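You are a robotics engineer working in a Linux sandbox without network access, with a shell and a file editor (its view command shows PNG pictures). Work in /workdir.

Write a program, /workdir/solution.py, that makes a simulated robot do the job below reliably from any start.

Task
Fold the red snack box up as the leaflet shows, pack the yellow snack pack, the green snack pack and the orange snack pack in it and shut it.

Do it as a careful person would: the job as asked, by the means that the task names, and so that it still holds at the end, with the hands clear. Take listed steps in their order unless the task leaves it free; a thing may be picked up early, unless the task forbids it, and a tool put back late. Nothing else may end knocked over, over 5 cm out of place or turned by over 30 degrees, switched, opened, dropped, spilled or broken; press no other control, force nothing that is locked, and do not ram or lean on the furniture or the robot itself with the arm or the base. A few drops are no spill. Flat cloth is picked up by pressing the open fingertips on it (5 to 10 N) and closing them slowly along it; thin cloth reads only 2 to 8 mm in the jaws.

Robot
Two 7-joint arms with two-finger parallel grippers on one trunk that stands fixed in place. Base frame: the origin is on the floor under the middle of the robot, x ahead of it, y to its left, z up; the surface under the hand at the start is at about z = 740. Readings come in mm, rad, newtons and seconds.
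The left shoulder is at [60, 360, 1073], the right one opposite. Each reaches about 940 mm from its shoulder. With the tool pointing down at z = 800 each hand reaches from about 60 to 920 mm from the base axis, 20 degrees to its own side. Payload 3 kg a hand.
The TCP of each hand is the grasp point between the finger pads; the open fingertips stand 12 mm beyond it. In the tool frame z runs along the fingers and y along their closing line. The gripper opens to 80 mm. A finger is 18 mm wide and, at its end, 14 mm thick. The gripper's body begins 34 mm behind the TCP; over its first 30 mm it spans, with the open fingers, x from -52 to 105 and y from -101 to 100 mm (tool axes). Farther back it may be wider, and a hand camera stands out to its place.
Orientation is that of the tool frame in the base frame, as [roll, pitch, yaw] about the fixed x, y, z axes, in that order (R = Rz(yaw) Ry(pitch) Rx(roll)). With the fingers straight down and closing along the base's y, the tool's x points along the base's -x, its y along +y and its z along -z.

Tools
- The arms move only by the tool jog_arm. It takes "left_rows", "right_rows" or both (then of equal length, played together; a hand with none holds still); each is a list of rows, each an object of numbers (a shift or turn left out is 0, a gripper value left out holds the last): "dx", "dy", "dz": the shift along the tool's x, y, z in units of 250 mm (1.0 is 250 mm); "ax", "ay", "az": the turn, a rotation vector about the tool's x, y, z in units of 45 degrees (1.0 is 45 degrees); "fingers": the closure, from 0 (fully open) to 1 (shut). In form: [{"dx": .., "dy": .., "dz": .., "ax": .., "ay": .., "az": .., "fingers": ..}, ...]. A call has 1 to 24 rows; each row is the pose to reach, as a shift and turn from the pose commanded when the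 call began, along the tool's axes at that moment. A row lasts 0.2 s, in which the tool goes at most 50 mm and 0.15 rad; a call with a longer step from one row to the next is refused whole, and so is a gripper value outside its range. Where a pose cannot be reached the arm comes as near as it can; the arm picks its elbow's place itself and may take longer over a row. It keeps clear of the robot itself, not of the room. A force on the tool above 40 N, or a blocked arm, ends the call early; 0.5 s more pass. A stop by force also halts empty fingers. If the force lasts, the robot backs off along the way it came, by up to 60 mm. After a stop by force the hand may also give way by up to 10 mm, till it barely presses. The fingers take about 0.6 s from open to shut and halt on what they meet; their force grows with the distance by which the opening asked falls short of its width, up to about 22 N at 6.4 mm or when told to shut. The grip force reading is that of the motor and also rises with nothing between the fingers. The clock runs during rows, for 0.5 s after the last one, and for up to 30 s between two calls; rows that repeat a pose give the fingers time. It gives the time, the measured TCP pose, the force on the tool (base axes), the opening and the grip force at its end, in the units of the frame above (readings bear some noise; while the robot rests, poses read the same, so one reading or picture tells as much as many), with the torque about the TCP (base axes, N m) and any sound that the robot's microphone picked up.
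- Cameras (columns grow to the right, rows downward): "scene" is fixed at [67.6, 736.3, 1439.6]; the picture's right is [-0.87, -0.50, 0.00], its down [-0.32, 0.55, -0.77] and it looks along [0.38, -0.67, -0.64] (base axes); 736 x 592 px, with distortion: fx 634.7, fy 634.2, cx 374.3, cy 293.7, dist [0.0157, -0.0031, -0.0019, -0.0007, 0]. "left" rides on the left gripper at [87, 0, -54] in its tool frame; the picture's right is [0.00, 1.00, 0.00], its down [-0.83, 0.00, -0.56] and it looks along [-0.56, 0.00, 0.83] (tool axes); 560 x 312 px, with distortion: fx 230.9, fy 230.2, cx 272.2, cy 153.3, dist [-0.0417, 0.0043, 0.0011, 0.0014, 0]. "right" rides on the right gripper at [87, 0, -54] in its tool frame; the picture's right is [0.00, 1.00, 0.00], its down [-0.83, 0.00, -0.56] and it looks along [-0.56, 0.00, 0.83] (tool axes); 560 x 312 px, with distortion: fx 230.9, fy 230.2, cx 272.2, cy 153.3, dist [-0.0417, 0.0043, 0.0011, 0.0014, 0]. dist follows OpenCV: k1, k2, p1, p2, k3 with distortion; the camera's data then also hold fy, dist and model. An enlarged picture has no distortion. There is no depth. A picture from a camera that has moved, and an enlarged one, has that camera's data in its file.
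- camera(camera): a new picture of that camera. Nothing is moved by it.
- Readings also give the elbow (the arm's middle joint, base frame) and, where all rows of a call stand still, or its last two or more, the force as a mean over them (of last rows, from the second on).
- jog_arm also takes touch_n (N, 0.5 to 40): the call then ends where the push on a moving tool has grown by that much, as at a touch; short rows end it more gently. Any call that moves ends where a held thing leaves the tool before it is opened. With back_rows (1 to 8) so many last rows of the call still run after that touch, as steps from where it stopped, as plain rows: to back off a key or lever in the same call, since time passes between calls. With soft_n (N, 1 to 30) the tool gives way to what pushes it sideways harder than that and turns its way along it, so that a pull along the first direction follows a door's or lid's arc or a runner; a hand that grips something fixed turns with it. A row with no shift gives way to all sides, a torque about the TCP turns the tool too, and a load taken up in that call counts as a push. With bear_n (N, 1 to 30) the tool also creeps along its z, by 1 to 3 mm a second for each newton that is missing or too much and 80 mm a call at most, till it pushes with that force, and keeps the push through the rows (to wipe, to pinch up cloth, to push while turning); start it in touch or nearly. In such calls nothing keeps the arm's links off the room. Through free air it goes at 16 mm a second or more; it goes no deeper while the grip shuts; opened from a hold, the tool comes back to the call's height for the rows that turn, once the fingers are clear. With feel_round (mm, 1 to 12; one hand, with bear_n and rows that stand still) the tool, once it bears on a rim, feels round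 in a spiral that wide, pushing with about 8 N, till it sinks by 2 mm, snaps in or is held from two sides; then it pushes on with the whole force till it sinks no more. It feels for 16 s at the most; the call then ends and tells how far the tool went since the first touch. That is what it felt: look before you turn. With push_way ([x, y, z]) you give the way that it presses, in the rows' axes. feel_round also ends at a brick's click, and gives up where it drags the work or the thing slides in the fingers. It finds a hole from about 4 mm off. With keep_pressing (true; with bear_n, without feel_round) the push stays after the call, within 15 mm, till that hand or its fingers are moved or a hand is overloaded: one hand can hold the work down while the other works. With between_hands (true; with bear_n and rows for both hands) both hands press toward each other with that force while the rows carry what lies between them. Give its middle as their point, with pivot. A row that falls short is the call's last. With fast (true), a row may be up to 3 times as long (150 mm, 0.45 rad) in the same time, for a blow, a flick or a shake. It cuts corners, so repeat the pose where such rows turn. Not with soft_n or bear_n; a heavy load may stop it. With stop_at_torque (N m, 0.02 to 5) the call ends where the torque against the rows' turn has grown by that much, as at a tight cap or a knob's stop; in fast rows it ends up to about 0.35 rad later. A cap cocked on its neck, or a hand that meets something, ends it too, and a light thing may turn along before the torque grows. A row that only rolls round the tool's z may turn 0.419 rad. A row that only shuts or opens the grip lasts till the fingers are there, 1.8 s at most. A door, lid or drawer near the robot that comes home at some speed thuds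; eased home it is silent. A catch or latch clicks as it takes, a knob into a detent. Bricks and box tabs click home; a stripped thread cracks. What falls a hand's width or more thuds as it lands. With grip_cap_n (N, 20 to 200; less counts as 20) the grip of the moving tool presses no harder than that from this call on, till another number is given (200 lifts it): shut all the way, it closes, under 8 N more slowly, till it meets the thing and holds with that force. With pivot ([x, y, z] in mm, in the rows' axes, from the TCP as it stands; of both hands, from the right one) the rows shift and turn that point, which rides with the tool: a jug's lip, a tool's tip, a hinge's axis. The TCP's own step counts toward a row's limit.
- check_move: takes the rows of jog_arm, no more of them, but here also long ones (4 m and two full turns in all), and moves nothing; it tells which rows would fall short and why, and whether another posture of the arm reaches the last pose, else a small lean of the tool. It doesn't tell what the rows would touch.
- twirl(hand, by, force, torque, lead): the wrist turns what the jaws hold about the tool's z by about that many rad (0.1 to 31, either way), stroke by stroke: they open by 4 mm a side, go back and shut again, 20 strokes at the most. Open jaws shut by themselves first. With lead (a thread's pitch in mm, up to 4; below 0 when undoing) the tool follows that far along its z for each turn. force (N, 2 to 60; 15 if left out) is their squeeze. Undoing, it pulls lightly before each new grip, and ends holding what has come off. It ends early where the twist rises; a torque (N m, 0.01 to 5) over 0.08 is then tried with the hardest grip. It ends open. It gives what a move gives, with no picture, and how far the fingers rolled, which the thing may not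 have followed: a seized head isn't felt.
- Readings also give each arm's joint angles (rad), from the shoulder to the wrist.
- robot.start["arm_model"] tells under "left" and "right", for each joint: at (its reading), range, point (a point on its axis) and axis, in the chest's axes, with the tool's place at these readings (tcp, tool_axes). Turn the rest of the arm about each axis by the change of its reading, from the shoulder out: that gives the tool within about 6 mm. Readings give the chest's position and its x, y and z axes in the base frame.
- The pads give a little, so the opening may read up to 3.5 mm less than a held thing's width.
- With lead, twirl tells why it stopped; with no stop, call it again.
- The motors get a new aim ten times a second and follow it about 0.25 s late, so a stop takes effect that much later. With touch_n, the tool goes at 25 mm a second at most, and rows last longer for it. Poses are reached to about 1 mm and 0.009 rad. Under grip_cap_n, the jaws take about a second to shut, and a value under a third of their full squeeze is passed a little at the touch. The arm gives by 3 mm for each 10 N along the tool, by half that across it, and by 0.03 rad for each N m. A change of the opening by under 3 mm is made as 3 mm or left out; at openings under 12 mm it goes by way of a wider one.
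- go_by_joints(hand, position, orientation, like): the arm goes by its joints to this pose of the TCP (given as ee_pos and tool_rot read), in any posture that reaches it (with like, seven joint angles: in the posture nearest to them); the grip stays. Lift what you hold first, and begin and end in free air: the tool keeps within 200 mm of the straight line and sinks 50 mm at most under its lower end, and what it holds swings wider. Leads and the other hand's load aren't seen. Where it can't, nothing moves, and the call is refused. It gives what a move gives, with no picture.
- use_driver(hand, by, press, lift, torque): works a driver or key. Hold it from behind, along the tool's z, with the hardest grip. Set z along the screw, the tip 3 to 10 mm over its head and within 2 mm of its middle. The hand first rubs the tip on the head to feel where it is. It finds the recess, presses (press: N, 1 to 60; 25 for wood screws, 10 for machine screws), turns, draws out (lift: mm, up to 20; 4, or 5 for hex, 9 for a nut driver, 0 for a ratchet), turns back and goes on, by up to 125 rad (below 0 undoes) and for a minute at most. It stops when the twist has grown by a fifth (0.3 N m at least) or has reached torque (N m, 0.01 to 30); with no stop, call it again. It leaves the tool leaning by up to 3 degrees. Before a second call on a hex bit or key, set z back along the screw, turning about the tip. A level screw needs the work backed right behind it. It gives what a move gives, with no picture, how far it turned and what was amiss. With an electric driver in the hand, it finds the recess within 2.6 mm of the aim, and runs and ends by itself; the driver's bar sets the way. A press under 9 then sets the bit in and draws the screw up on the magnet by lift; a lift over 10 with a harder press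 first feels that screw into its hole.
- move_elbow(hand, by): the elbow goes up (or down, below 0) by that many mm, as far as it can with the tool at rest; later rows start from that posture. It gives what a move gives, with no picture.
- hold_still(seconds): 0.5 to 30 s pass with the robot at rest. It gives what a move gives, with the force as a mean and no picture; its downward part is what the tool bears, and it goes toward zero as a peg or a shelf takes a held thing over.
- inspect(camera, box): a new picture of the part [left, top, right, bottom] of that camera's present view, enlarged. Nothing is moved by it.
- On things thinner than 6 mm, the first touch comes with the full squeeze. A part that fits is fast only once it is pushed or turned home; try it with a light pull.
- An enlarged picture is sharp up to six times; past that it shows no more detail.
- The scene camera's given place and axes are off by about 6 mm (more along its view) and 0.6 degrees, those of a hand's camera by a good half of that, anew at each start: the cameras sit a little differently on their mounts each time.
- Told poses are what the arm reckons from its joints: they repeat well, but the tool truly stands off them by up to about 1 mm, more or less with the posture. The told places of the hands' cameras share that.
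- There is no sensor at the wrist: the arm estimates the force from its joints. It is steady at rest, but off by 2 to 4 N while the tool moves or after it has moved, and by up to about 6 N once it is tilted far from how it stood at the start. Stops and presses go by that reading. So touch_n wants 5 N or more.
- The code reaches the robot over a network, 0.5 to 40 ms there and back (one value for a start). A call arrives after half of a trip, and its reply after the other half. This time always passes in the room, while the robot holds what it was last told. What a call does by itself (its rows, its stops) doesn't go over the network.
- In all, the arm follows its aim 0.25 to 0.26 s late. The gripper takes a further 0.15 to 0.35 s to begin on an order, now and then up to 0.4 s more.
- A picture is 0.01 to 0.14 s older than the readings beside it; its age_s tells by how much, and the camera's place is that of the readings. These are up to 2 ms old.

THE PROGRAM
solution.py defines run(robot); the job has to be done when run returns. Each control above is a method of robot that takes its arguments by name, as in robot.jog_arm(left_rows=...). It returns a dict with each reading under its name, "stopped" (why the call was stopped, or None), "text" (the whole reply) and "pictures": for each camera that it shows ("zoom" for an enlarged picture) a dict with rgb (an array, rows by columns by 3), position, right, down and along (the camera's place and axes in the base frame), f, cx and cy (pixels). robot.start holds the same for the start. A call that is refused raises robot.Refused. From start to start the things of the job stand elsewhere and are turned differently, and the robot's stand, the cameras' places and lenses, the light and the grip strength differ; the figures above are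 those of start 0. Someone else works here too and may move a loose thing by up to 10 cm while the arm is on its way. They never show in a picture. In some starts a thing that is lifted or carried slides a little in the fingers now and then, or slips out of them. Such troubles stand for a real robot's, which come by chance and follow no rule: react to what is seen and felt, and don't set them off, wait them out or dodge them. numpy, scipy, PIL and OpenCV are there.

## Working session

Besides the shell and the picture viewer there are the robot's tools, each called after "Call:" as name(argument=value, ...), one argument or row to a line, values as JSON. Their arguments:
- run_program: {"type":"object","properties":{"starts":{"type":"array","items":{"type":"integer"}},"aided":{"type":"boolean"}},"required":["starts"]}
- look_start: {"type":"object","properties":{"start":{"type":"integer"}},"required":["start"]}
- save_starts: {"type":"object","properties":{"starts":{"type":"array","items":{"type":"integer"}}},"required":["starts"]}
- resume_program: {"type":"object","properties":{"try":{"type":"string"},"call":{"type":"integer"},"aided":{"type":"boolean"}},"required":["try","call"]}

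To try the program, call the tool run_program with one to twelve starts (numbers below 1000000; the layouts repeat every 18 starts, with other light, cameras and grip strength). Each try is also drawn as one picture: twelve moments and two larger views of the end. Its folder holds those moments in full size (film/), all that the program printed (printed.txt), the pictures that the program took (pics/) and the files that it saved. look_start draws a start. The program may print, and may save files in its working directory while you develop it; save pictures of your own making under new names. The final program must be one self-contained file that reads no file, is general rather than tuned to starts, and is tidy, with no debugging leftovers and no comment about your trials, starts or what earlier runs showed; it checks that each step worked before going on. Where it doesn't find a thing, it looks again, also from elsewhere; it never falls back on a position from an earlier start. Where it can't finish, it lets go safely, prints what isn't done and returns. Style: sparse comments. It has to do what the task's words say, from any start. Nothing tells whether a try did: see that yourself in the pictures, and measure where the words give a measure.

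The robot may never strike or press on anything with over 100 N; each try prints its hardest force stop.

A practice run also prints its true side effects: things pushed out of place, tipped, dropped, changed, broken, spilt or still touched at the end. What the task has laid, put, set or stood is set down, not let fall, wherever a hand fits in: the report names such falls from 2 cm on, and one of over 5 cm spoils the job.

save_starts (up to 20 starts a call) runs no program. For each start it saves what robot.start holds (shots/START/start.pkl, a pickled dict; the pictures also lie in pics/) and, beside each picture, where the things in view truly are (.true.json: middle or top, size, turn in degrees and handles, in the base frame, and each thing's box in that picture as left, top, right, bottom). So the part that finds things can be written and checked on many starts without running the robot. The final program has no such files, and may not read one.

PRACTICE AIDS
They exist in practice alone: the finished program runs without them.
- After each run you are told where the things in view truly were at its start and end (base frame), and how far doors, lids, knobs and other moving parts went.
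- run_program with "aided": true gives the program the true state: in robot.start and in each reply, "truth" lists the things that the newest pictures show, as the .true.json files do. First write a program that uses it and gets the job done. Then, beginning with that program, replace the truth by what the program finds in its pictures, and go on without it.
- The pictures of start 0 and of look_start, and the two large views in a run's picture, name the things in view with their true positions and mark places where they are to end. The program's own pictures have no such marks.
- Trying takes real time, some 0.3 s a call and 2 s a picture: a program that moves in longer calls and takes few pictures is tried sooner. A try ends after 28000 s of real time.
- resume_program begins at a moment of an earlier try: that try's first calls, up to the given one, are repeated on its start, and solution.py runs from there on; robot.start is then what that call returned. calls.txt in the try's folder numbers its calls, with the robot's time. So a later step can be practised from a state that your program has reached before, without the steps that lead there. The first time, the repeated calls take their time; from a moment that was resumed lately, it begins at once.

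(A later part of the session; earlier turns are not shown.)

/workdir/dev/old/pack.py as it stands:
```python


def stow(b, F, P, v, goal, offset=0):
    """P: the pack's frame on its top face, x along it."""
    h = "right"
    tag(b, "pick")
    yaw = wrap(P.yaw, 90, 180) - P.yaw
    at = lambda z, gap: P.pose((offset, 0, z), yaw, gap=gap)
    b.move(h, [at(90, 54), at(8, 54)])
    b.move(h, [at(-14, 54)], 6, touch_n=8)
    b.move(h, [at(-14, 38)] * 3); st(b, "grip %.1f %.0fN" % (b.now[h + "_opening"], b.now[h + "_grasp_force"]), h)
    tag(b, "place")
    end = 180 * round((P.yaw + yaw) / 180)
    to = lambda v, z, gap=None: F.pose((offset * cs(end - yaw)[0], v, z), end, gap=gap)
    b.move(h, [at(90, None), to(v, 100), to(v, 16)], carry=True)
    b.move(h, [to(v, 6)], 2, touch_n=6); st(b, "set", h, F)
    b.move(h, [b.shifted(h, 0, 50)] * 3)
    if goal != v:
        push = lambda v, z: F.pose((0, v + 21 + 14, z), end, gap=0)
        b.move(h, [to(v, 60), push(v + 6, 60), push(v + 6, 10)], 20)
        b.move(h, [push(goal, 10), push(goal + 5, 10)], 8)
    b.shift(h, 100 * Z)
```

```bash
cd /workdir/dev && cat lib.py
```

```text
"""Folds the snack box, packs it and shuts it.

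Places on the box are (u, v, z) in mm from the middle of its base: u away from the robot,
v towards the lid, z up from the board. Angles are in degrees.
"""
import numpy as np
import cv2
from scipy.ndimage import map_coordinates
from scipy.optimize import least_squares
from scipy.spatial.transform import Rotation as Rot

X, Y, Z = np.eye(3)
DOWN = np.diag([-1.0, 1.0, -1.0])
HANDS = ("left", "right")
MID_YAW = {"left": -80.0, "right": 80.0}
SHOULDER = {"left": (60, 360), "right": (60, -360)}
TIP = np.array([0.0, 0.0, 12.0])


def vec(*a):
    return np.array(a, float)


def turn(axis, deg):
    axis = np.asarray(axis, float)
    return Rot.from_rotvec(axis / np.linalg.norm(axis) * np.radians(deg)).as_matrix()


def cs(deg):
    return np.cos(np.radians(deg)), np.sin(np.radians(deg))


def wrap(deg, mid=0.0, period=360.0):
    return (deg - mid + period / 2) % period - period / 2 + mid


def attitude(yaw, lean=(0, 0)):
    """Fingers down, turned by yaw, the wrist leaning by `lean` degrees towards x and y."""
    return Rot.from_rotvec(np.radians([-lean[1], lean[0], 0])).as_matrix() @ turn(Z, yaw) @ DOWN


def yaw_lean(R, hand):
    up = -R[:, 2]
    s = np.hypot(up[0], up[1])
    lean = up[:2] / max(s, 1e-9) * np.degrees(np.arctan2(s, up[2]))
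    M = Rot.from_rotvec(np.radians([lean[1], -lean[0], 0])).as_matrix() @ R @ DOWN
    return vec(wrap(np.degrees(np.arctan2(M[1, 0], M[0, 0])), MID_YAW[hand]), *lean)


def apart(a, b):
    return np.linalg.norm(a[0] - b[0]) + 100 * np.linalg.norm(a[1] - b[1])


class Frame:
    """A level frame in the room."""

    def __init__(self, origin, yaw):
        self.o, self.yaw, self.R = np.array(origin, float), float(yaw), turn(Z, yaw)

    def world(self, p):
        return self.o + np.asarray(p, float) @ self.R.T

    def local(self, p):
        return (np.asarray(p, float) - self.o) @ self.R

    def sub(self, origin, yaw):
        return Frame(self.world(origin), self.yaw + yaw)

    def pose(self, p, yaw=0, lean=(0, 0), gap=None, tip=TIP):
        """The tool pose that puts the tool's point `tip` at p."""
        R = self.R @ attitude(yaw, lean)
        return self.world(p) - R @ np.asarray(tip, float), R, gap


ROOM = Frame((0, 0, 0), 0)
PARK = {"left": ROOM.pose((440, 480, 1000), -60), "right": ROOM.pose((440, -360, 1000), 60)}


class Trouble(Exception):
    """A step that did not go as it should."""


class Bot:
    """Moves the hands through poses (place, turn, gap between the fingers)."""

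    def __init__(self, robot):
        self.robot = robot
        self.now = dict(robot.start)
        self.cmd = {h: self.pose(h) for h in HANDS}
        self.mounts = {h: np.zeros(6) for h in HANDS}
        self.holder = None

    def call(self, tool, **args):
        try:
            self.now.update(getattr(self.robot, tool)(**args))
        except self.robot.Refused as why:
            raise Trouble(f"{tool} was refused: {why}") from None

    def pose(self, h):
        return np.array(self.now[h + "_ee_pos"], float), Rot.from_euler("xyz", self.now[h + "_tool_rot"]).as_matrix()

    def point(self, h, tip=TIP):
        p, R = self.pose(h)
        return p + R @ np.asarray(tip, float)

    def opening(self, h):
        return self.now[h + "_opening"]

    def sync(self, h):
        self.cmd[h] = self.pose(h)

    def rows(self, h, poses):
        p0, R0 = self.cmd[h]
        out = []
        for p, R, gap in poses:
            shift = R0.T @ (p - p0) / 250
            spin = Rot.from_matrix(R0.T @ R).as_rotvec() / (np.pi / 4)
            row = dict(zip(("dx", "dy", "dz", "ax", "ay", "az"), map(float, (*shift, *spin))))
            if gap is not None:
                row["fingers"] = float(np.clip(1 - gap / 80, 0, 1))
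            out.append(row)
        return out

    def path(self, h, way, step):
        p0, R0 = self.cmd[h]
        a0 = yaw_lean(R0, h)
        out = []
        for p, R, gap in way:
            a = yaw_lean(R, h)
            n = int(max(1, np.ceil(np.linalg.norm(p - p0) / step), np.ceil(np.linalg.norm(a - a0) / 7.5)))
            for k in np.arange(1, n + 1) / n:
                ak = a0 + (a - a0) * k
                out.append((p0 + (p - p0) * k, attitude(ak[0], ak[1:]), gap))
            p0, a0 = p, a
        return out

    def go(self, ways, step=40.0, carry=False, **opts):
        """Plays each hand's way; tells whether a touch ended it."""
        paths = {h: self.path(h, w, step) for h, w in ways.items()}
        n = max(len(v) for v in paths.values())
        paths = {h: v + [v[-1]] * (n - len(v)) for h, v in paths.items()}
        i = 0
        while i < n:
            part = {h: v[i:i + 24] for h, v in paths.items()}
            self.call("jog_arm", **{h + "_rows": self.rows(h, v) for h, v in part.items()}, **opts)
            self.trace(part, opts)
            stop = self.now["stopped"] or ("out of reach" if "out of reach" in self.now["text"] else None)
            if not stop:
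                self.cmd.update({h: v[-1][:2] for h, v in part.items()})
                i += 24
                continue
            for h in paths:
                self.sync(h)
            lost = "held thing left" in stop
            if lost and not carry:
                i += max(1, min(int(np.argmin([apart(pose, self.cmd[h]) for pose in v])) for h, v in part.items()))
            elif "touch_n" in opts and self.now["stopped"] and not lost:
                return True
            else:
                raise Trouble(stop)
        return False

    def move(self, h, way, step=40.0, **opts):
        return self.go({h: way}, step, **opts)

    def shifted(self, h, by=0, gap=None):
        return self.cmd[h][0] + np.asarray(by, float), self.cmd[h][1], gap

    def shift(self, h, by, step=40.0, gap=None, **opts):
        return self.move(h, [self.shifted(h, by, gap)], step, **opts)

    def grip(self, h, gap):
        self.move(h, [self.shifted(h, gap=gap)] * 3)
        return self.opening(h)

    def touch(self, h, depth, force=6):
        return self.shift(h, -depth * Z, 1.5, touch_n=force)

    def bear(self, h, force, rows=5, **opts):
        self.move(h, [self.shifted(h)] * rows, bear_n=force, push_way=list(self.cmd[h][1].T @ -Z), **opts)

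    def release(self, h, height=70):
        """Lifts a hand off what it bears on; bearing has moved its commanded pose."""
        self.move(h, [self.shifted(h, 12 * Z), self.shifted(h, height * Z)])
        self.sync(h)

    def wait(self, seconds):
        self.call("hold_still", seconds=seconds)

    def swing(self, h, pose):
        """Goes by the joints, to a posture with the elbow over the line from the shoulder to the wrist."""
        p, R, _ = pose
        x, y = (p - 210 * R[:, 2])[:2] - SHOULDER[h]
        sense = -1 if h == "left" else 1
        bearing = np.arctan2(y, x)
        like = [sense * bearing, 0.2, 0.0, 2.3, 0.0, 0.7, sense * (bearing - np.radians(yaw_lean(R, h)[0]))]
        self.call("go_by_joints", hand=h, position=list(p), orientation=list(Rot.from_matrix(R).as_euler("xyz")), like=like)
        self.sync(h)

    def fly(self, h, pose):
        """Goes to a pose high over the table and opens the fingers."""
        if apart(self.cmd[h], pose) > 10:
            p = self.cmd[h][0]
            if p[2] < 920:
                self.move(h, [self.shifted(h, max(0, 850 - p[2]) * Z), self.shifted(h, vec(*(pose[0] - p)[:2] / 3, 930 - p[2]))])
            self.swing(h, pose)
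            self.grip(h, 80)

    def park(self, h):
        self.fly(h, PARK[h])

    def look(self, h):
        self.call("camera", camera=h)
        return View(h, self.now["pictures"][h], self.pose(h), self.opening(h), self.mounts[h])
```

```bash
cd /workdir/dev && cat fold.py
```

```text
# ---------------------------------------------------------------- folding

CORNER = vec(-9, -14, 12)
SQUARE = {"left": -90, "right": 90}


def land(b, h, pose, above=60):
    """Sets the fingertips on the card."""
    p, R, gap = pose
    b.move(h, [(p + above * Z, R, gap), (p + 7 * Z, R, gap)])
    if not b.touch(h, 16, 7):
        raise Trouble("no card under the fingers")


def hold(b, h, pose, force=22, above=60):
    land(b, h, pose, above)
    b.bear(h, force, keep_pressing=True)
    b.holder = h


def feel_board(b, F):
    """The height of the board under the blank."""
    land(b, "left", F.pose((0, 0, 3), gap=80))
    level = b.point("left")[2] - 3; st(b, "landed %.1f" % level, "left")
    b.release("left")
    return level


def drag_blank(b, way):
    """Draws the blank through the frames in `way`."""
    land(b, "left", way[0].pose((0, 30, 3), gap=80))
    b.bear("left", 15)
    z = way[0].local(b.cmd["left"][0])[2] - TIP[2]
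    b.move("left", [G.pose((0, 30, z)) for G in way], 10, bear_n=15); st(b, "dragged", "left")
    b.release("left")


def fold_panel(b, h, H, width, top, side=0):
    """Folds a panel to `top` and lets it spring back. H lies on its hinge, with x away from the panel."""
    spin = 90 if top > 130 else 0

    def at(x, z, a=0):
        return H.pose((x, 9, z), 90 - spin * np.interp(a, (55, 115), (0, 1)), (-np.interp(a, (22, 50), (0, 20)), side), 0, CORNER)

    def arc(a):
        c, s = cs(a)
        back = np.interp(a, (20, 45, 70, 90, 130), (-4, -2, 1.5, 1.5, 0))
        m, n = cs(np.interp(a, (22, 50, 70, 180), (90, 70, 70, 180)))
        return at(-width * c + 9 * m - back * n, max(floor + 2, 1.5 + width * s - 9 * n - back * m), a)

    b.move(h, [at(-width - 8, 70), at(-width - 8, 6)])
    b.touch(h, 10)
    floor = H.local(b.point(h, CORNER))[2]
    # Friction lifts the edge; it stays high enough for the finger to get under it.
    b.move(h, [at(-width - 6, floor + 0.3), at(5 - width, floor + 0.3)], 2.5); st(b, "in z0=%.1f" % floor, h, H, CORNER)
    b.move(h, [at((5 - width) * cs(a)[0], floor + (width - 5) * cs(a)[1]) for a in (3, 6, 10, 15, 20, 26, 32, 38, 44, 50, 56)]); st(b, "up", h, H, CORNER)
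    b.move(h, [at(-width - 8, 0.75 * width), at(-width - 8, floor + 2)], 12); st(b, "out")
    b.move(h, [arc(a) for a in range(18, 56, 5)], 5); st(b, "53", h, H, CORNER)
    b.move(h, [arc(58 + (top - 58) * cs(a)[1]) for a in range(0, 91, 3)]); st(b, "top", h, H, CORNER)
    b.wait(3 if spin else 2); st(b, "held", h, H, CORNER)
    if spin:
        b.move(h, [arc(a) for a in np.linspace(top, 115, 5)] + [at(-14, 42, 115), at(-20, 100, 115)], 12); st(b, "rest")
    else:
        b.move(h, [arc(a) for a in np.linspace(top, 70, 6)] + [at(-36, 30, 70), at(-50, 70, 70)], 12); st(b, "rest")


def fold_lengthwise(b, F, su, v, hinge, width, top=168):
    """Stands up a side or a wing, while the other hand holds the card down across from it."""
    if su < 0:
        holder, h, held = "left", "right", lambda z: F.pose((hinge - 37, v, z), -180, (20, 0), 80)
        b.go({holder: [held(110)], h: [F.pose((-hinge - width - 30, v - 60, 110), 90, gap=0)]})
    else:
        holder, h, held = "right", "left", lambda z: F.pose((41 - hinge, v, z), 0, (-15, 0), 80)
        b.move(h, [F.pose((140, v + 30, 110), -90, gap=0)])
        b.move(holder, [held(110)])
    hold(b, holder, held(5))
    fold_panel(b, h, F.sub((su * hinge, v, 0), 90 + su * 90), width, top)
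    b.release(holder)


def fold_ear(b, h, F, su, sv, start, top=160):
    """Turns the ear at the corner su, sv inwards between the finger pads."""
    def at(a, gap, z=25.5):
        r = np.interp(a, (60, 120), (40, 52 if sv < 0 else 49))
        return F.pose((su * (86.5 + z / 30 - r * cs(a)[1]), sv * (88.4 + r * cs(a)[0]), z), SQUARE[h] + su * sv * a, (su * 2, 0), gap)

    gap = 70 if start < 0 else 30
    b.move(h, [at(start, gap, 85), at(start, gap)], 20)
    b.grip(h, 6)
    b.move(h, [at(a, 6) for a in np.linspace(start, top, 27)]); st(b, "ear top", h, F)
    b.wait(4); st(b, "held", h, F)
    b.move(h, [at(a, 6) for a in np.linspace(top, 100, 10)])
    b.move(h, [at(100, 36)])
    b.move(h, [at(100, 36, 85)]); st(b, "ear rest")


def square_side(b, h, F, su):
    at = lambda u, z: F.pose((su * (u + 14), -20, z), SQUARE[h], gap=0)
    b.move(h, [at(106, 85), at(106, 38), at(85.5, 38)], 15); st(b, "nudge", h, F)
    b.move(h, [at(106, 38), at(106, 90)], 25); st(b, "nudged")


def fold_ears(b, h, F, corners):
    holder, v, lean = ("left", 290, 18) if h == "right" else ("right", -170, -15)
    held = lambda z: F.pose((0, v, z), SQUARE[holder], (0, lean), 80)
    b.go({holder: [held(110)], h: [F.pose((corners[0][0] * 100, corners[0][1] * 130, 110), SQUARE[h], gap=40)]})
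    hold(b, holder, held(3), 20)
    for su, sv, start in corners:
        fold_ear(b, h, F, su, sv, start)
        if sv > 0:
            square_side(b, h, F, su)
    b.release(holder)


def fold_front(b, F):
    """Lifts the front wall, rolls the inner wall over the ears and presses its tabs home."""
    h, u = "right", -12

    def outer(v, z, lean=0, gap=0):
        return F.pose((u, v, z), 0, (0, lean), gap, (0, gap / 2 + 14, 12))

    def arc(a, gap=0):
        r = np.interp(a, (0, 20, 30, 40, 50, 60, 75), (98.7, 99.5, 99.5, 98, 94, 90, 88))
        return outer(-91.3 - r * cs(a)[0], floor + r * cs(a)[1], -min(30, a), gap)

    b.go({"left": [F.pose((3, 130, 150), -165, gap=80)], h: [F.pose((0, -215, 110), gap=0)]})
    hold(b, "left", F.pose((3, 126, 3), -165, gap=80), above=80)
    b.move(h, [outer(-202, 70), outer(-202, 6)])
    b.touch(h, 12)
    floor = F.local(b.point(h))[2]
    b.move(h, [outer(-200, floor + 0.3), outer(-190, floor + 0.1)], 2.5); st(b, "in z0=%.1f" % floor, h, F)
    b.move(h, [arc(a) for a in (2, 4, 7, 10, 14, 18)]); st(b, "18", h, F)
    b.move(h, [arc(a) for a in (22, 26, 30, 35, 40, 45, 50, 55)]); st(b, "55", h, F)
    b.move(h, [b.shifted(h, gap=60)] * 2)
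    b.move(h, [arc(a, 60) for a in (72, 78, 84, 90)]); st(b, "90", h, F)
    for v, z, gap in ((-78, 85, 60), (-66, 78, 60), (-60, 70, 50), (-55, 64, 43), (-49, 60, 38)):
        b.move(h, [outer(v, z, -30, gap)], 7); st(b, "roll", h, F)
    for z, lean, gap in ((30, 27, 38), (26, 22, 38), (20, 14, 34), (14, 8, 26)):
        b.move(h, [F.pose((u, -92.8, z), 0, (0, -lean), gap, (0, -gap / 2, 12))], 4); st(b, "down", h, F)
    b.move(h, [F.pose((u, -80, 9), gap=26)] * 2, 3)
    for _ in range(6):
        b.move(h, [F.pose((u, -94 + max(b.opening(h) - 6, 9) / 2, 9.5), gap=0)] * 5); st(b, "pinch %.1f" % b.opening(h), h, F)
        if b.opening(h) < 9.8:
            b.bear(h, 22, 10); st(b, "palm", h, F)
            break
    b.grip(h, 30)
    b.release(h, 80)
    b.release("left", 100); st(b, "released")


def seat_front(b, F):
    h = "right"
    b.park("left")
    for u in (-46, 46):
        b.move(h, [F.pose((u, -78.5, z), 90, gap=0) for z in (100, 58)])
        b.touch(h, 10, 7)
        b.bear(h, 15, 8); st(b, "seat", h, F)
        b.release(h, 50)


def crease_flap(b, F, top=130):
    held = lambda z: F.pose((0, 172, z), 90, (0, -10), 50, (9, 0, 12))
    b.go({"left": [F.pose((20, 420, 120), 0, (12, 0), 0)], "right": [F.pose((0, 120, 130), 90, (0, -10), 50)]})
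    hold(b, "right", held(3), above=90)
    fold_panel(b, "left", F.sub((1, 313.8, 0), -90), 39.2, top, 12)
    b.release("right", 110)


def pinch_front(b, F, u=0):
    at = lambda z: F.pose((u, -88, z), gap=22)
    b.move("right", [at(110), at(60)])
    b.move("right", [at(26)], 15)
    if not 5 < b.grip("right", 0) < 13:
        raise Trouble("the front wall isn't between the fingers")


def free_front(b):
    b.grip("right", 20)
    b.shift("right", 40 * Z)


def draw_tray(b, F, G):
    b.park("left")
    pinch_front(b, F); st(b, "pinched %.1f" % b.opening("right"), "right", F)
    b.move("right", [G.pose((0, -88, 26.3))], 15)
    free_front(b); st(b, "drawn")
```

```bash
cd /workdir/dev && cat job.py
```

```text
# ---------------------------------------------------------------- the job

PLACE = ("x", "y", "yaw")
SIDES = ("near side", "far side")
EARS = {(su, sv): f"{END[su]} {wall} ear" for su in END for sv, wall in ((-1, "front"), (1, "back"))}
# distance, yaw and lean of the hands' looks at the box
LOOKS = {"left": ((320, 0, (22, 0)), (430, 0, (12, 0)), (340, -90, (0, -15))),
         "right": ((320, 90, (0, 15)), (400, 90, (0, 0)), (340, 180, (-15, 0)))}
SURVEY = (("left", -40, 320, 0, (22, 0)), ("left", 200, 320, 0, (14, 0)), ("left", 0, 300, -90, (0, -15)), ("left", 40, 320, -180, (0, 0)),
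          ("right", -40, 320, 90, (0, 15)), ("right", -200, 320, 180, (-15, 0)), ("right", -90, 300, 90, (0, 0)))
SEARCH = ((-290, 350, 90, (0, 20)), (-290, 380, 180, (-15, 0)), (-260, 350, 90, (0, 0)), (-420, 380, 90, (0, 15)), (0, 380, 90, (0, 15)))


class Job:
    def __init__(self, robot):
        self.b = Bot(robot)
        self.box = {"x": 500.0, "y": 100.0, "z": TABLE + BOARD[2], "yaw": 0.0}
        self.board = None
        self.packs = {}

    @property
    def F(self):
        return Frame((self.box["x"], self.box["y"], self.box["z"]), self.box["yaw"])

    def look(self, hand, target, far, yaw, lean):
        self.b.park("left" if hand == "right" else "right")
        self.b.fly(hand, aim(target, far, yaw, lean))
        return self.b.look(hand)

    def fit(self, view, panels=()):
        state, share = fit_box([view], self.box, PLACE + panels)
        if share < 0.9:
            state, share = max((state, share), fit_box([view], search_box(view, self.box, panels), PLACE + panels), key=lambda fit: fit[1])
        seen(self, view, state, share, panels)
        if share > 0.8:
            self.box = state
        return share > 0.8

    def see(self, *panels, hand="left", v=40, first=0):
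        """Brings the box's place and the angles of these panels up to date."""
        for look in (LOOKS[hand] * 2)[first:]:
            before = self.F
            view = self.look(hand, before.world((0, v, 0)), *look)
            if self.fit(view, panels) and np.linalg.norm(self.F.o - before.o) < 40:
                return view
        raise Trouble("the box is not to be made out")

    def let_go(self):
        b = self.b
        for h in sorted(HANDS, key=lambda h: h == b.holder):
            b.sync(h)
            if b.cmd[h][0][2] < 900:
                b.grip(h, min(80, b.opening(h) + 14))
                b.shift(h, -60 * b.cmd[h][1][:, 2], 15)
                b.release(h, 50)

    def repeat(self, what, act, done, tries=3):
        """Acts until `done` finds the step done."""
        for _ in range(tries):
            try:
                act()
            except Trouble as why:
                print(f"{what}: {why}"); fail(self)
                self.let_go()
            if done():
                return
        raise Trouble(f"could not {what}")

    def survey(self):
        """Finds the blank and the board. The flat blank, seen from many sides, also shows how the cameras really sit."""
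        for target in ((500, 150), (500, -20), (620, 150), (440, 300)):
            overview = self.look("left", vec(*target, self.box["z"]), 430, 0, (12, 0))
            if self.fit(overview):
                break
        self.see()
        self.box["z"] = feel_board(self.b, self.F)
        for _ in range(3):
            views = [self.look(hand, self.F.world((0, v, 0)), *look) for hand, v, *look in SURVEY]
            state, share = fit_box(views, self.box, PLACE, HANDS); seen(self, views[-1], state, share, ()); print(self.b.mounts)
            if share > 0.9:
                self.box = state
                self.board = find_board([overview] + views, self.F.o)[1]; rep(self, "board")
                return
            self.see()
        raise Trouble("the blank is not to be made out")

    def spot(self, name, views):
        """Goes through the views until one shows the whole pack; tells whether it was seen at all."""
        self.packs.pop(name, None)
        for view, centre, reach in views:
            for other in PACKS:
                P, whole = find_pack(view, other, centre, reach)
                known = self.packs.get(other)
                if P and (whole or not known or np.linalg.norm(P.o - known.o) > 40):
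                    self.packs[other] = P
                if whole and other == name:
                    views = None
            rep(self, "packs")
            if views is None:
                break
        return name in self.packs

    def search(self, name):
        places = [(self.F.world((0, v, 0)), look) for v, *look in SEARCH]
        if name not in self.packs and not self.spot(name, ((self.look("right", at, *look), at, 320) for at, look in places)):
            raise Trouble(f"the {name} pack is not to be found")
        return self.packs[name]

    def close_in(self, name):
        """Brings the right hand over a pack; returns the pack's frame as seen from there."""
        for _ in range(3):
            P = self.search(name)
            leans = ((0, 0), (0, 22), (22 if P.o[0] < 470 else -22, 0))
            if self.spot(name, ((self.look("right", P.o, 230, wrap(P.yaw, 90, 180), lean), P.o, 200) for lean in leans)):
                return self.packs[name]
        raise Trouble(f"the {name} pack is not to be made out")

    def work_place(self, room, lane=0):
        """A place for the box that is clear of the leaflet and in easy reach, with the packs `room` before its middle
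        and `lane` more where a finger has to come down."""
        self.packs.clear()
        u, v, _ = self.board.local(np.vstack([self.search(name).world(PACK_RIM) for name in PACKS])).T
        least = (v + room + lane * (np.abs(u + 70) < 45)).max()
        liked = self.board.local((self.box["x"], min(self.box["y"], 150), 0))[1]
        return self.board.sub((-70, max(least, liked), 0), 0)

    def place_blank(self):
        goal = self.work_place(212, 34); print("goal", goal.o, goal.yaw)

        def drag():
            u, v, _ = goal.local(self.F.o)
            drag_blank(self.b, [self.F, goal.sub((u, max(v, 0), 0), self.F.yaw - goal.yaw), goal.sub((0, max(v, 0), 0), 0), goal])
            self.box.update(x=goal.o[0], y=goal.o[1], yaw=goal.yaw)

        def there():
            self.see()
            u, v, _ = goal.local(self.F.o)
            return abs(u) < 10 and -5 < v < 20 and abs(self.F.yaw - goal.yaw) < 4

        if not there():
            self.repeat("draw the blank clear", drag, there, 5)

    def stand_up(self, su, kind, v, hinge, width, least):
        name = f"{END[su]} {kind}"
        loose = (EARS[su, -1], EARS[su, 1]) if kind == "side" else ()

        def upright():
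            self.box.update({name: 85, **dict.fromkeys(loose, -30)})
            self.see(name, *loose, v=v + 20)
            return self.box[name] > least

        self.repeat(f"stand the {name} up", lambda: fold_lengthwise(self.b, self.F, su, v, hinge, width), upright)

    def fold_sides(self):
        for su in END:
            self.stand_up(su, "side", 0, 86.5, 48.5, 78)

    def fold_ears(self):
        shares = {"right": [(-1, -1), (1, -1)], "left": [(1, 1)]}
        in_reach = np.linalg.norm(self.F.world((-66, 125, 0))[:2] - SHOULDER["right"]) < 785
        shares["right" if in_reach else "left"].append((-1, 1))
        self.box.update(dict.fromkeys(EARS.values(), -30))
        for h, corners in shares.items():
            def due():
                return [(*corner, self.box[EARS[corner]]) for corner in corners if self.box[EARS[corner]] < 78]

            def turned():
                self.box.update({EARS[corner]: 90 for corner in corners})
                view = self.see(*SIDES, v=0)
                self.box.update({EARS[corner]: ear_angle(view, self.box, EARS[corner]) or -30 for corner in corners}); rep(self, "ears")
                return not due()

            self.repeat("turn the ears in", lambda: fold_ears(self.b, h, self.F, due()), turned)

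    def fold_front(self):
        def locked():
            self.box.update(front=90, rim=90, inner=90)
            self.see("front", v=0)
            return self.box["front"] > 82

        self.repeat("lock the front wall", lambda: fold_front(self.b, self.F), locked)
        self.repeat("seat the front wall", lambda: seat_front(self.b, self.F), locked)

    def stow(self, name, v, goal):
        def carry():
            P = self.close_in(name)
            others = [Q.world(PACK_RIM) for Q in self.packs.values() if Q is not P]
            offset, gap = plan_grip(P, np.vstack(others + [self.F.world(TRAY_RIM)])); print("offset", offset, gap)
            on_board = (np.abs(self.board.local(P.o)[:2]) < vec(*BOARD[:2]) / 2).all()
            move_pack(self.b, P, offset, gap, 0 if on_board else -BOARD[2], self.F, v)

        def place():
            return self.F.local(self.packs[name].o)

        def lies_inside():
            return (self.spot(name, ((self.see(hand="right", v=0, first=k), self.F.o + 3 * Z, 150) for k in range(3)))
                    and (np.abs(place()[:2]) < (11, 75)).all() and abs(wrap(self.packs[name].yaw - self.F.yaw, 0, 180)) < 12)

        self.repeat(f"pack the {name} pack", carry, lies_inside, 5)
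        self.repeat(f"push the {name} pack home", lambda: push_pack(self.b, self.F, place()[1], goal), lambda: lies_inside() and place()[1] < goal + 10)

    def pack(self):
        if self.box["y"] > 170:
            self.move_tray(*self.work_place(150).o[:2])
        for name, v, goal in zip(PACKS, (26, 26, 60), (-44, 0, 44)):
            self.stow(name, v, goal)

    def move_tray(self, x, y):
        goal = Frame((x, y, self.box["z"]), self.board.yaw)

        def draw():
            draw_tray(self.b, self.F, goal)
            self.box.update(x=x, y=y, yaw=goal.yaw)

        def there():
            self.see(v=150)
            return np.linalg.norm(self.F.o - goal.o) < 15

        if np.linalg.norm(self.F.o - goal.o) > 15:
            self.repeat("draw the tray into reach", draw, there)

    def fold_lid(self):
        x, y, _ = self.board.o
        self.move_tray(x - 70, max(y - 265, -80))
        for su in END:
            self.stand_up(su, "wing", 205, 82, 39, 85)

        def creased():
            self.box["flap"] = 70
            self.see("flap", v=230)
            return self.box["flap"] > 58

        self.repeat("crease the flap", lambda: crease_flap(self.b, self.F), creased)
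        if self.box["x"] < 420:
            self.move_tray(min(x + 10, 460), self.box["y"])

    def shut(self):
        def close():
            raise_lid(self.b, self.F)
            close_lid(self.b, self.F)

        def closed():
            self.box.update(back=90, lid=90, flap=88)
            self.see("back", "lid", v=0)
            return self.box["back"] + self.box["lid"] > 175

        self.repeat("shut the lid", close, closed, 1)


def run(robot):
    job = Job(robot)
    steps = [("find the blank", job.survey), ("draw the blank clear", job.place_blank),
             ("fold the sides", job.fold_sides), ("fold the ears", job.fold_ears), ("lock the front wall", job.fold_front),
             ("pack the snacks", job.pack), ("fold the wings and the flap", job.fold_lid), ("shut the lid", job.shut)]
    steps = resume(job, steps)
    try:
        while steps:
            mark(job, steps[0][0])
            steps[0][1]()
            steps.pop(0)
    except Trouble as why:
        print(f"Stopped: {why}. Not done: {', '.join(name for name, _ in steps)}.")
    try:
        job.let_go()
        for h in HANDS:
            job.b.park(h)
    except Trouble as why:
        print(f"The hands are not parked: {why}")
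    finish(job)
```

```bash
cd /workdir/dev && cat see.py
```

```text
# ---------------------------------------------------------------- seeing

LENS = vec(87, 0, -54)
FINE = 3
TABLE = 740
BOARD = (340, 760, 12)
PACK = (120, 42, 20)
PACKS = ("yellow", "green", "orange")


def mirrored(half):
    return half + [(-u, v) for u, v in half[::-1]]


# name: (parent, a point on the hinge, the way from the hinge, outline when flat)
PANELS = {
    "base": (None, (0, 0), (0, 1), mirrored([(86.5, -91.3), (86.5, 91.8)])),
    "front": ("base", (0, -91.3), (0, -1), mirrored([(87, -140), (87, -91.3)])),
    "rim": ("front", (0, -140), (0, -1), mirrored([(82.5, -147), (82.5, -140)])),
    "inner": ("rim", (0, -147), (0, -1), mirrored([(30, -194), (31, -196.5), (62, -196.5), (63, -194), (80, -194), (82.5, -147)])),
    "back": ("base", (0, 91.8), (0, 1), mirrored([(86, 91.8), (86, 140.8)])),
    "lid": ("back", (0, 140.8), (0, 1), mirrored([(82, 140.8), (82, 313.8)])),
    "flap": ("lid", (0, 313.8), (0, 1), mirrored([(76, 313.8), (65, 353)])),
}
END = {-1: "near", 1: "far"}
for su, end in END.items():
    for name, parent, hinge, way, outline in (
            ("side", "base", (86.5, 0), (1, 0), [(86.5, -90), (135, -90), (135, 90), (86.5, 90)]),
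            ("front ear", end + " side", (0, -88.3), (0, -1), [(89, -148), (123, -148), (132.5, -129), (132.5, -88.3), (89, -88.3)]),
            ("back ear", end + " side", (0, 88.5), (0, 1), [(89, 144), (123, 144), (132.5, 125), (132.5, 88.5), (89, 88.5)]),
            ("wing", "lid", (82, 0), (1, 0), [(82, 147), (89, 148), (97, 153), (105, 162), (113, 175), (122, 192), (122, 290), (82, 307)])):
        PANELS[end + " " + name] = (parent, (su * hinge[0], hinge[1]), (su * way[0], way[1]), [(su * u, v) for u, v in outline])


def beads(corners, step=5.0):
    """Points along a closed outline, its corners among them."""
    a = np.array(corners, float)
    return np.vstack([np.linspace(p, q, int(np.linalg.norm(q - p) / step) + 1, endpoint=False) for p, q in zip(a, np.roll(a, -1, 0))])


RIMS = {name: beads(panel[3]) for name, panel in PANELS.items()}


def box_faces(state, eye):
    """The outline, in the room, of the face that each panel turns to the eye."""
    placed = {None: (turn(Z, state["yaw"]), vec(state["x"], state["y"], state["z"] + 1.5))}
    faces = []
    for name, (parent, hinge, way, _) in PANELS.items():
        R, t = placed[parent]
        if state.get(name):
            bent, hinge = turn((way[1], -way[0], 0), state[name]), vec(*hinge, 0)
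            R, t = R @ bent, t + R @ (hinge - bent @ hinge)
        placed[name] = R, t
        faces.append(RIMS[name] @ R[:, :2].T + t + 1.5 * R[:, 2] * np.sign((eye - t) @ R[:, 2]))
    return faces


def signed_distance(mask):
    mask = mask.astype(np.uint8)
    depth = cv2.distanceTransform(mask, cv2.DIST_L2, 5) - cv2.distanceTransform(1 - mask, cv2.DIST_L2, 5)
    return (depth - 0.5 * np.sign(depth)) / FINE


def solid(mask):
    """The mask with its slits and holes filled."""
    mask = cv2.morphologyEx(mask.astype(np.uint8), cv2.MORPH_CLOSE, cv2.getStructuringElement(cv2.MORPH_ELLIPSE, (4 * FINE + 1,) * 2))
    return cv2.drawContours(mask, cv2.findContours(mask, cv2.RETR_EXTERNAL, cv2.CHAIN_APPROX_SIMPLE)[0], -1, 1, -1)


def sample(image, px):
    return map_coordinates(image, px.T[::-1], order=1, mode="nearest")


class View:
    """A hand camera's picture; mount is that camera's error (mm and degrees, in its own axes)."""

    def __init__(self, hand, picture, tool, gap, mount):
        self.hand, self.c, self.mount = hand, picture, mount
        self.axes = np.array([picture[k] for k in ("right", "down", "along")], float).T
        rgb = cv2.GaussianBlur(picture["rgb"].astype(np.float32), (0, 0), 0.6)
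        self.rgb = cv2.resize(rgb, None, fx=FINE, fy=FINE, interpolation=cv2.INTER_LINEAR)
        self.clear = np.zeros(self.rgb.shape[:2], np.uint8)
        self.clear[3 * FINE:-3 * FINE, 3 * FINE:-3 * FINE] = 1
        for s in (-1, 1):
            finger = [(x, s * (gap / 2 + y), z) for x in (-15, 15) for y, z in ((-5, 16), (19, 16), (-5, -40), (40, -40))]
            cv2.fillConvexPoly(self.clear, cv2.convexHull(self.pixels(tool[0] + np.array(finger) @ tool[1].T, np.zeros(6)).astype(np.int32)), 0)
        r, g, b = cv2.split(self.rgb)
        self.redness = (r - g - np.abs(g - b)) / (r + 10)
        self.red = solid(self.redness > 0.27)
        self.depth = signed_distance(self.red)

    def eye(self, mount=None):
        mount = self.mount if mount is None else mount
        return self.c["position"] + self.axes @ mount[:3], self.axes @ Rot.from_rotvec(np.radians(mount[3:])).as_matrix()

    def pixels(self, points, mount=None):
        eye, axes = self.eye(mount)
        p = (points - eye) @ axes
        x, y = np.clip(p[:, :2] / np.maximum(p[:, 2:], 1), -2, 2).T
        k1, k2, p1, p2, k3 = self.c["dist"]
        rr = x * x + y * y
        k = 1 + rr * (k1 + rr * (k2 + rr * k3))
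        u = self.c["cx"] + self.c["f"] * (x * k + 2 * p1 * x * y + p2 * (rr + 2 * x * x))
        v = self.c["cy"] + self.c["fy"] * (y * k + 2 * p2 * x * y + p1 * (rr + 2 * y * y))
        return (np.c_[u, v] + 0.5) * FINE - 0.5

    def draw(self, faces, mount=None):
        mask = np.zeros_like(self.clear)
        for face in faces:
            cv2.fillPoly(mask, [np.round(self.pixels(face, mount) * 16).astype(np.int32)], 1, shift=4)
        return mask

    def mismatch(self, state):
        drawn = self.draw(box_faces(state, self.eye()[0]))
        return np.count_nonzero((drawn ^ self.red) & self.clear)

    def chart(self, image, centre, reach, cell):
        """The image laid on the level square around centre; NaN where that is hidden."""
        s = np.arange(-(reach // cell), reach // cell + 1) * cell
        px = self.pixels(centre + np.stack(np.meshgrid(s, s, [0], indexing="ij"), -1).reshape(-1, 3))
        return np.where(sample(self.clear, px) > 0, sample(image.astype(np.float32), px), np.nan).reshape(len(s), len(s))

    def colours(self):
        """Masks of the board and of each pack, told apart by how their colours differ from the board's."""
        hue, rich, bright = cv2.split(cv2.cvtColor(self.rgb / 255, cv2.COLOR_RGB2HSV))
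        wood = (hue > 27) & (hue < 45) & (rich > 0.28) & (rich < 0.62)
        hue0, rich0 = (np.median(hue[wood]), np.median(rich[wood])) if wood.mean() > 0.02 else (36, 0.45)
        return {"board": (hue < 65) & (rich > 0.62 * rich0) | (self.red > 0),
                "yellow": (hue > hue0 + 7) & (hue < 66) & (rich > 0.9 * rich0),
                "green": (hue > 66) & (hue < 150) & (rich > 0.29) & (bright > 0.13),
                "orange": (hue > 13) & (hue < hue0 - 5) & (rich > 1.1 * rich0)}


def aim(target, far, yaw, lean):
    """The pose from which a hand's camera sees the target, clear of the fingers."""
    R = attitude(yaw, lean)
    return target - R @ (LENS + far * vec(-0.44, 0, 0.9)), R, 80


def find_rectangle(chart, centre, cell, size, yaws):
    """The frame of the rectangle that stands out best from its surroundings, and by how much."""
    k = int((np.hypot(*size) / 2 + 15) / cell)
    x, y = np.mgrid[-k:k + 1, -k:k + 1] * cell
    best = -1, None
    for yaw in yaws:
        c, s = cs(yaw)
        out = np.maximum(np.abs(c * x + s * y) - size[0] / 2, np.abs(c * y - s * x) - size[1] / 2)
        inside = np.clip(0.5 - out / cell, 0, 1)
        ring = np.clip(0.5 - (out - 10) / cell, 0, 1) - inside
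        score = cv2.filter2D(chart, -1, inside / inside.sum() - ring / ring.sum(), borderType=cv2.BORDER_CONSTANT)
        if score.max() > best[0]:
            at = (np.unravel_index(score.argmax(), score.shape) - vec(*score.shape) // 2) * cell
            best = score.max(), Frame(centre + vec(*at, 0), yaw)
    return best


def find_board(views, centre):
    charts = np.ma.masked_invalid([view.chart(view.colours()["board"], centre, 640, 4) for view in views])
    return find_rectangle(charts.mean(0).filled(0.5) - 0.5, centre, 4, BOARD[:2], np.arange(-12, 12.1, 0.5))


def areas(mask):
    """For each cell, the size of the patch that it belongs to."""
    _, patches, stats, _ = cv2.connectedComponentsWithStats(mask, connectivity=4)
    return stats[patches, cv2.CC_STAT_AREA]


def bounds(points):
    """The middle, the length and width, and the yaw of the smallest rectangle around level points."""
    a, b, c, _ = cv2.boxPoints(cv2.minAreaRect(points[:, :2].astype(np.float32)))
    short, long = sorted((b - a, c - b), key=np.linalg.norm)
    return (a + c) / 2, np.linalg.norm([long, short], axis=1), np.degrees(np.arctan2(long[1], long[0]))


def find_pack(view, name, centre, reach):
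    """The pack's frame, on the level of centre, or None; and whether its whole outline is seen."""
    cell, middle = 1.5, centre + PACK[2] / 2 * Z
    raw = (view.chart(view.colours()[name], middle, reach, cell) > 0.5).astype(np.uint8)
    # Fill in the print, then drop the fringes of edges between other colours, and what is too large.
    body = cv2.morphologyEx(raw, cv2.MORPH_CLOSE, np.ones((3, 3)))
    body[areas(1 - body) < 3500 / cell ** 2] = 1
    body = cv2.morphologyEx(body, cv2.MORPH_OPEN, np.ones((5, 5)))
    body[areas(body) > 11000 / cell ** 2] = 0
    contrast, rough = find_rectangle((body + (body | raw)) / 2, centre, cell, PACK[:2], range(0, 180, 6))
    if contrast < 0.27:
        return None, False
    eye = view.eye()[0]
    for mask in (body, cv2.morphologyEx(body | raw, cv2.MORPH_OPEN, np.ones((2, 2)))):
        spots = np.insert((np.argwhere(mask) - len(mask) // 2) * cell + centre[:2], 2, 0, axis=1)
        spots = spots[(np.abs(rough.local(spots)[:, :2]) < (85, 34)).all(1)]
        if len(spots) * cell ** 2 > 2500:
            at, size, yaw = bounds(spots)
            corners = Frame((*at, middle[2]), yaw).world((np.indices((2, 2, 2)).reshape(3, -1).T - 0.5) * PACK)
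            cast, due, _ = bounds(eye + (corners - eye) * (middle[2] - eye[2]) / (corners[:, 2:] - eye[2]))
            if (np.abs(size - due) < (9, 7)).all():
                return Frame((*(2 * at - cast), centre[2]), yaw), True
    return rough, False


def fit_box(views, state, free, tune=()):
    """Fits the named values of the box's state, and the mounts of the cameras in `tune`, to the red outline.
    Returns the state and the share of its outline that is really there."""
    state = dict(state)
    mounts = {view.hand: view.mount for view in views}
    x = np.concatenate([[state.get(name, 0.0) for name in free]] + [mounts[h] for h in tune])
    expected = np.concatenate([x[:len(free)], np.zeros(6 * len(tune))])
    leeway = np.concatenate([np.full(len(free), 20), np.tile([4, 4, 4, 0.4, 0.4, 0.4], len(tune))])

    def outline(x):
        state.update(zip(free, x))
        mounts.update(zip(tune, x[len(free):].reshape(-1, 6)))
        return [box_faces(state, view.eye(mounts[view.hand])[0]) for view in views]

    def misses(x, keep):
        off = [sample(view.depth, view.pixels(np.vstack(faces)[k], mounts[view.hand])) for view, faces, k in zip(views, outline(x), keep)]
        return np.concatenate(off + [(x - expected) / leeway])

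    for scale in (6, 2, 0.7):
        keep = []
        for view, faces in zip(views, outline(x)):
            px = view.pixels(np.vstack(faces), mounts[view.hand])
            drawn = signed_distance(solid(view.draw(faces, mounts[view.hand])))
            keep.append((sample(drawn, px) < 0.45) & (sample(view.clear, px) > 0))
        if sum(k.sum() for k in keep) < 40:
            return state, 0.0
        x = x - 1 + least_squares(lambda d: misses(x + d - 1, keep), np.ones(len(x)), diff_step=0.02, loss="cauchy", f_scale=scale, max_nfev=30).x
    share = float(np.mean(np.abs(misses(x, keep)[:-len(x)]) < 2))
    for view in views:
        view.mount[:] = mounts[view.hand]
    return state, share


def search_box(view, state, panels):
    """Rough values for a box that isn't as expected."""
    def middle(mask):
        chart = view.chart(mask, vec(state["x"], state["y"], state["z"]), 520, 4) > 0.5
        sizes = areas(chart.astype(np.uint8)) * chart
        return np.argwhere(sizes == sizes.max()).mean(0) * 4

    for _ in range(3):
        x, y = (state["x"], state["y"]) + middle(view.red) - middle(view.draw(box_faces(state, view.eye()[0])))
        state = {**state, "x": x, "y": y}
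    steps = {"yaw": 4, "x": 6, "y": 6, **dict.fromkeys(panels, 16)}
    for shrink in (1, 1, 2, 4):
        for name, step in steps.items():
            tries = [{**state, name: state.get(name, 0) + k * step / shrink} for k in sorted(range(-7, 8), key=abs)]
            costs = np.array([view.mismatch(t) for t in tries])
            state = tries[np.argmax(costs <= 1.03 * costs.min())]
    return state


def ear_angle(view, state, name):
    """The angle of an ear that stands over red card, from its brown top edge; None where it isn't there."""
    u, v = np.abs(RIMS[name]).T
    top, angles = (u > 132) & (v > 97), np.arange(20, 141, 2)
    edges = [box_faces({**state, name: a}, view.eye()[0])[list(PANELS).index(name)][top] for a in angles]
    redness = np.array([sample(view.redness, view.pixels(edge)).mean() for edge in edges])
    dip = np.minimum(redness[:-10], redness[10:]) - redness[5:-5]
    return angles[5 + dip.argmax()] + 3 if dip.max() > 0.11 else None
```

```bash
cd /workdir/dev && cat pack.py lid.py main.py
```

```text
# ---------------------------------------------------------------- packing

PACK_RIM = np.insert(beads(mirrored([(60, -21), (60, 21)])), 2, 0, axis=1)
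# The tray's walls, thickened by the slant of the fingers; the back is open between the ears.
TRAY_RIM = np.array([(u, v, 0) for grow in (-11, 0, 11) for u, v in beads(mirrored([(87 + grow, -88 - grow), (87 + grow, 88 + grow)]))
                     if v < 0 or abs(u) > 27])


def plan_grip(P, obstacles):
    """The place along the pack, as near its middle as the fingers have room, and their gap."""
    x, y, _ = P.local(obstacles).T
    grips = [(0, 72)] + [(at, 54) for at in (0, -16, 16, -32, 32, -48, 48)]
    return max(grips, key=lambda grip: min(5, np.maximum(np.abs(x - grip[0]) - 9, np.abs(y) - grip[1] / 2 - 14).min()))


def move_pack(b, P, offset, gap, floor, F, v):
    """Takes the pack at P, reaching down to `floor` at most, and sets it down across the tray at v."""
    h, yaw = "right", wrap(P.yaw, 90, 180)
    end = 180 * round(yaw / 180)

    def over(z, gap=None):
        return P.pose((offset, 0, z), yaw - P.yaw, gap=gap)

    def inside(z):
        return F.pose((offset * cs(end + P.yaw - yaw)[0], v, z), end)

    b.move(h, [over(90, gap), over(60, gap), over(28, gap)], 30)
    b.move(h, [over(floor - 2)], 2.5, touch_n=7); st(b, "down", h, P)
    if P.local(b.point(h))[2] > 10:
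        raise Trouble("the fingers met something beside the pack")
    b.shift(h, 4 * Z)
    if not 39.3 < b.grip(h, 38) < 46:
        raise Trouble("no pack between the fingers")
    st(b, "grip %.1f %.0fN" % (b.opening(h), b.now["right_grasp_force"]), h, P)
    b.move(h, [over(72), inside(72), inside(18)], 25, carry=True); st(b, "over %.1f" % b.opening(h), h, F)
    b.touch(h, 16); st(b, "set", h, F)
    b.grip(h, 50)
    b.shift(h, 70 * Z, 20)


def push_pack(b, F, v, goal):
    """Pushes the pack at v towards the front wall."""
    def at(v, z):
        return F.pose((0, v + 35, z), gap=0)

    b.move("right", [at(v + 7, 110), at(v + 7, 30)])
    if b.move("right", [at(v + 7, 10)], 3, touch_n=8):
        raise Trouble("no room behind the pack")
    b.move("right", [at(goal, 10), at(goal + 5, 10)], 8); st(b, "pushed", "right", F)
    b.shift("right", 80 * Z)


# ---------------------------------------------------------------- shutting

LID_U = 43


def on_lid(wall, lid, s, out=0.0):
    """(v, z) of the point s along the lid from its hinge and `out` off its middle plane."""
    c, n = cs(wall + lid)
    return vec(91.8, 1.5) + 49 * vec(*cs(wall)) + s * vec(c, n) + out * vec(n, -c)


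def bend(a):
    """The back wall's and the lid's angles when the lid is pushed up to a."""
    wall = min(90, a - min(a / 2, 9))
    return wall, a - wall


def lid_finger(F, a, off=0.0):
    """The left hand, open, with its rear finger under the end of the lid, which is raised by a."""
    lean = np.interp(a, (15, 25, 60, 112, 135, 155, 180), (55, 62, 62, 62, 66, 53, 24))
    s = np.interp(a, (55, 100), (158, 146))
    if lean > 180 - a:
        return F.pose((LID_U, *on_lid(*bend(a), s - 14, 1.5)), 0, (0, lean), 80, (0, 54, 12))
    p = on_lid(*bend(a), 174.5, 1.5) - (174.5 - s) * vec(*cs(max(a, 90 - lean))) + off * vec(*cs(-lean))
    return F.pose((LID_U, *p), 0, (0, lean), 80, (0, 40, 12))


def raise_lid(b, F):
    """The right hand lifts the lid by a wing; the left takes it over and creases the back wall."""
    def wing(a, height=22, gap=0):
        return F.pose((-81.5, *on_lid(*bend(a), 95, -height)), 90, (0, -12 - a), gap)

    b.go({"right": [wing(0, 110, 22)], "left": [F.pose((LID_U, 400, 110), 0, (0, 30), 80)]})
    for h in HANDS:
        b.swing(h, b.shifted(h))
    b.move("right", [wing(0, 50, 22)])
    b.move("right", [wing(0, 22, 22)], 10)
    b.grip("right", 0); st(b, "pinched %.1f" % b.opening("right"), "right", F)
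    b.move("right", [wing(a) for a in np.linspace(1, 15, 7)]); st(b, "lifted", "right", F)
    p, R, gap = lid_finger(F, 15, 7)
    b.move("left", [(p + F.R @ vec(0, 40, 10), R, gap), (p, R, gap)], 25)
    b.move("left", [lid_finger(F, 15.3)], 3); st(b, "under", "left", F, (0, 40, 12))
    b.grip("right", 20)
    b.move("right", [wing(15, 80, 20)], 25); st(b, "let go")
    pinch_front(b, F, -35); st(b, "anchored")
    b.move("left", [lid_finger(F, a) for a in np.linspace(17, 60, 15)]); st(b, "60", "left", F, (0, 40, 12))
    b.move("left", [lid_finger(F, a) for a in np.linspace(64, 112, 15)]); st(b, "112", "left", F, (0, 40, 12))
    b.wait(3)
    b.move("left", [lid_finger(F, a) for a in np.linspace(108, 62, 12)]); st(b, "62", "left", F, (0, 40, 12))
    free_front(b); st(b, "free")


def straddle(F, lid, back=0.0, wall=True):
    """The left hand with its front finger on the lid and its rear one behind the back wall."""
    e = 90 - lid
    depth = (on_lid(90, lid, 0, 1.5) - (93.3, 38)) @ vec(*cs(e))[::-1]
    tilt = np.degrees(np.arcsin(depth / 80))
    p = vec(93.3, 38) + 80 * vec(-cs(e + tilt)[0], cs(e + tilt)[1]) + back * vec(cs(e)[0], -cs(e)[1])
    return F.pose((LID_U, *p), 0, (0, e + (tilt if wall else -2)), 80, (0, -40, 12))


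def close_lid(b, F):
    """The left hand brings the lid down; the right keeps the box from sliding, then steers the flap in."""
    def guide(v, z, lean=20):
        return F.pose((0, v, z), 90, (0, -lean), 80, (-9, 0, 12))

    def slide(k):
        return F.pose((LID_U, *on_lid(90, 45 + 17 * k, 132 - 72 * k, 1.5)), 0, (0, 66 - 38 * k), 80, (0, 54, 12))

    b.move("right", [guide(-110, 90), guide(-104, 47, 42)])
    b.move("right", [guide(-93.5, 47, 42)], 5); st(b, "stop", "right", F, (-9, 0, 12))
    b.move("left", [lid_finger(F, a) for a in np.linspace(66, 112, 12)]); st(b, "112", "left", F, (0, 54, 12))
    b.move("left", [lid_finger(F, a) for a in np.linspace(115, 135, 7)]); st(b, "135", "left", F, (0, 54, 12))
    b.move("left", [slide(k) for k in np.linspace(0.1, 1, 10)]); st(b, "slid", "left", F, (0, 54, 12))
    b.move("left", [straddle(F, 62, -78, False), straddle(F, 66, 12, False)], 10); st(b, "slid 2", "left", F, (0, -40, 12))
    b.move("left", [straddle(F, 67, 12), straddle(F, 68)], 4); st(b, "straddle", "left", F, (0, -40, 12))
    b.move("right", [guide(-112, 52, 42), guide(-112, 90), guide(-100, 90)], 20)
    b.move("right", [guide(-88, 89), guide(-72, 84)], 3); st(b, "flap in", "right", F, (-9, 0, 12))
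    for angles in (range(69, 77), range(77, 84)):
        b.go({"left": [straddle(F, a) for a in angles],
              "right": [guide(np.interp(a, (68, 76, 79, 83), (-72, -75, -75, -78)), np.interp(a, (68, 76), (84, 61))) for a in angles]}); st(b, "tuck", "right", F, (-9, 0, 12))
    b.move("right", [guide(-100, 63), guide(-130, 110)], 15); st(b, "away")
    b.move("left", [straddle(F, a) for a in range(84, 94)]); st(b, "home", "left", F, (0, -40, 12))
    b.shift("left", F.R @ vec(0, 1, 8), 2); st(b, "8 up")
    b.shift("left", F.R @ vec(0, 10, 25), 4); st(b, "33 up")
    b.shift("left", F.R @ vec(0, 120, 100)); st(b, "left off")

_inner = run
def run(robot):
    try: _inner(robot)
    except Exception:
        pickle.dump(LOG, open("views.pkl", "wb")); raise
```

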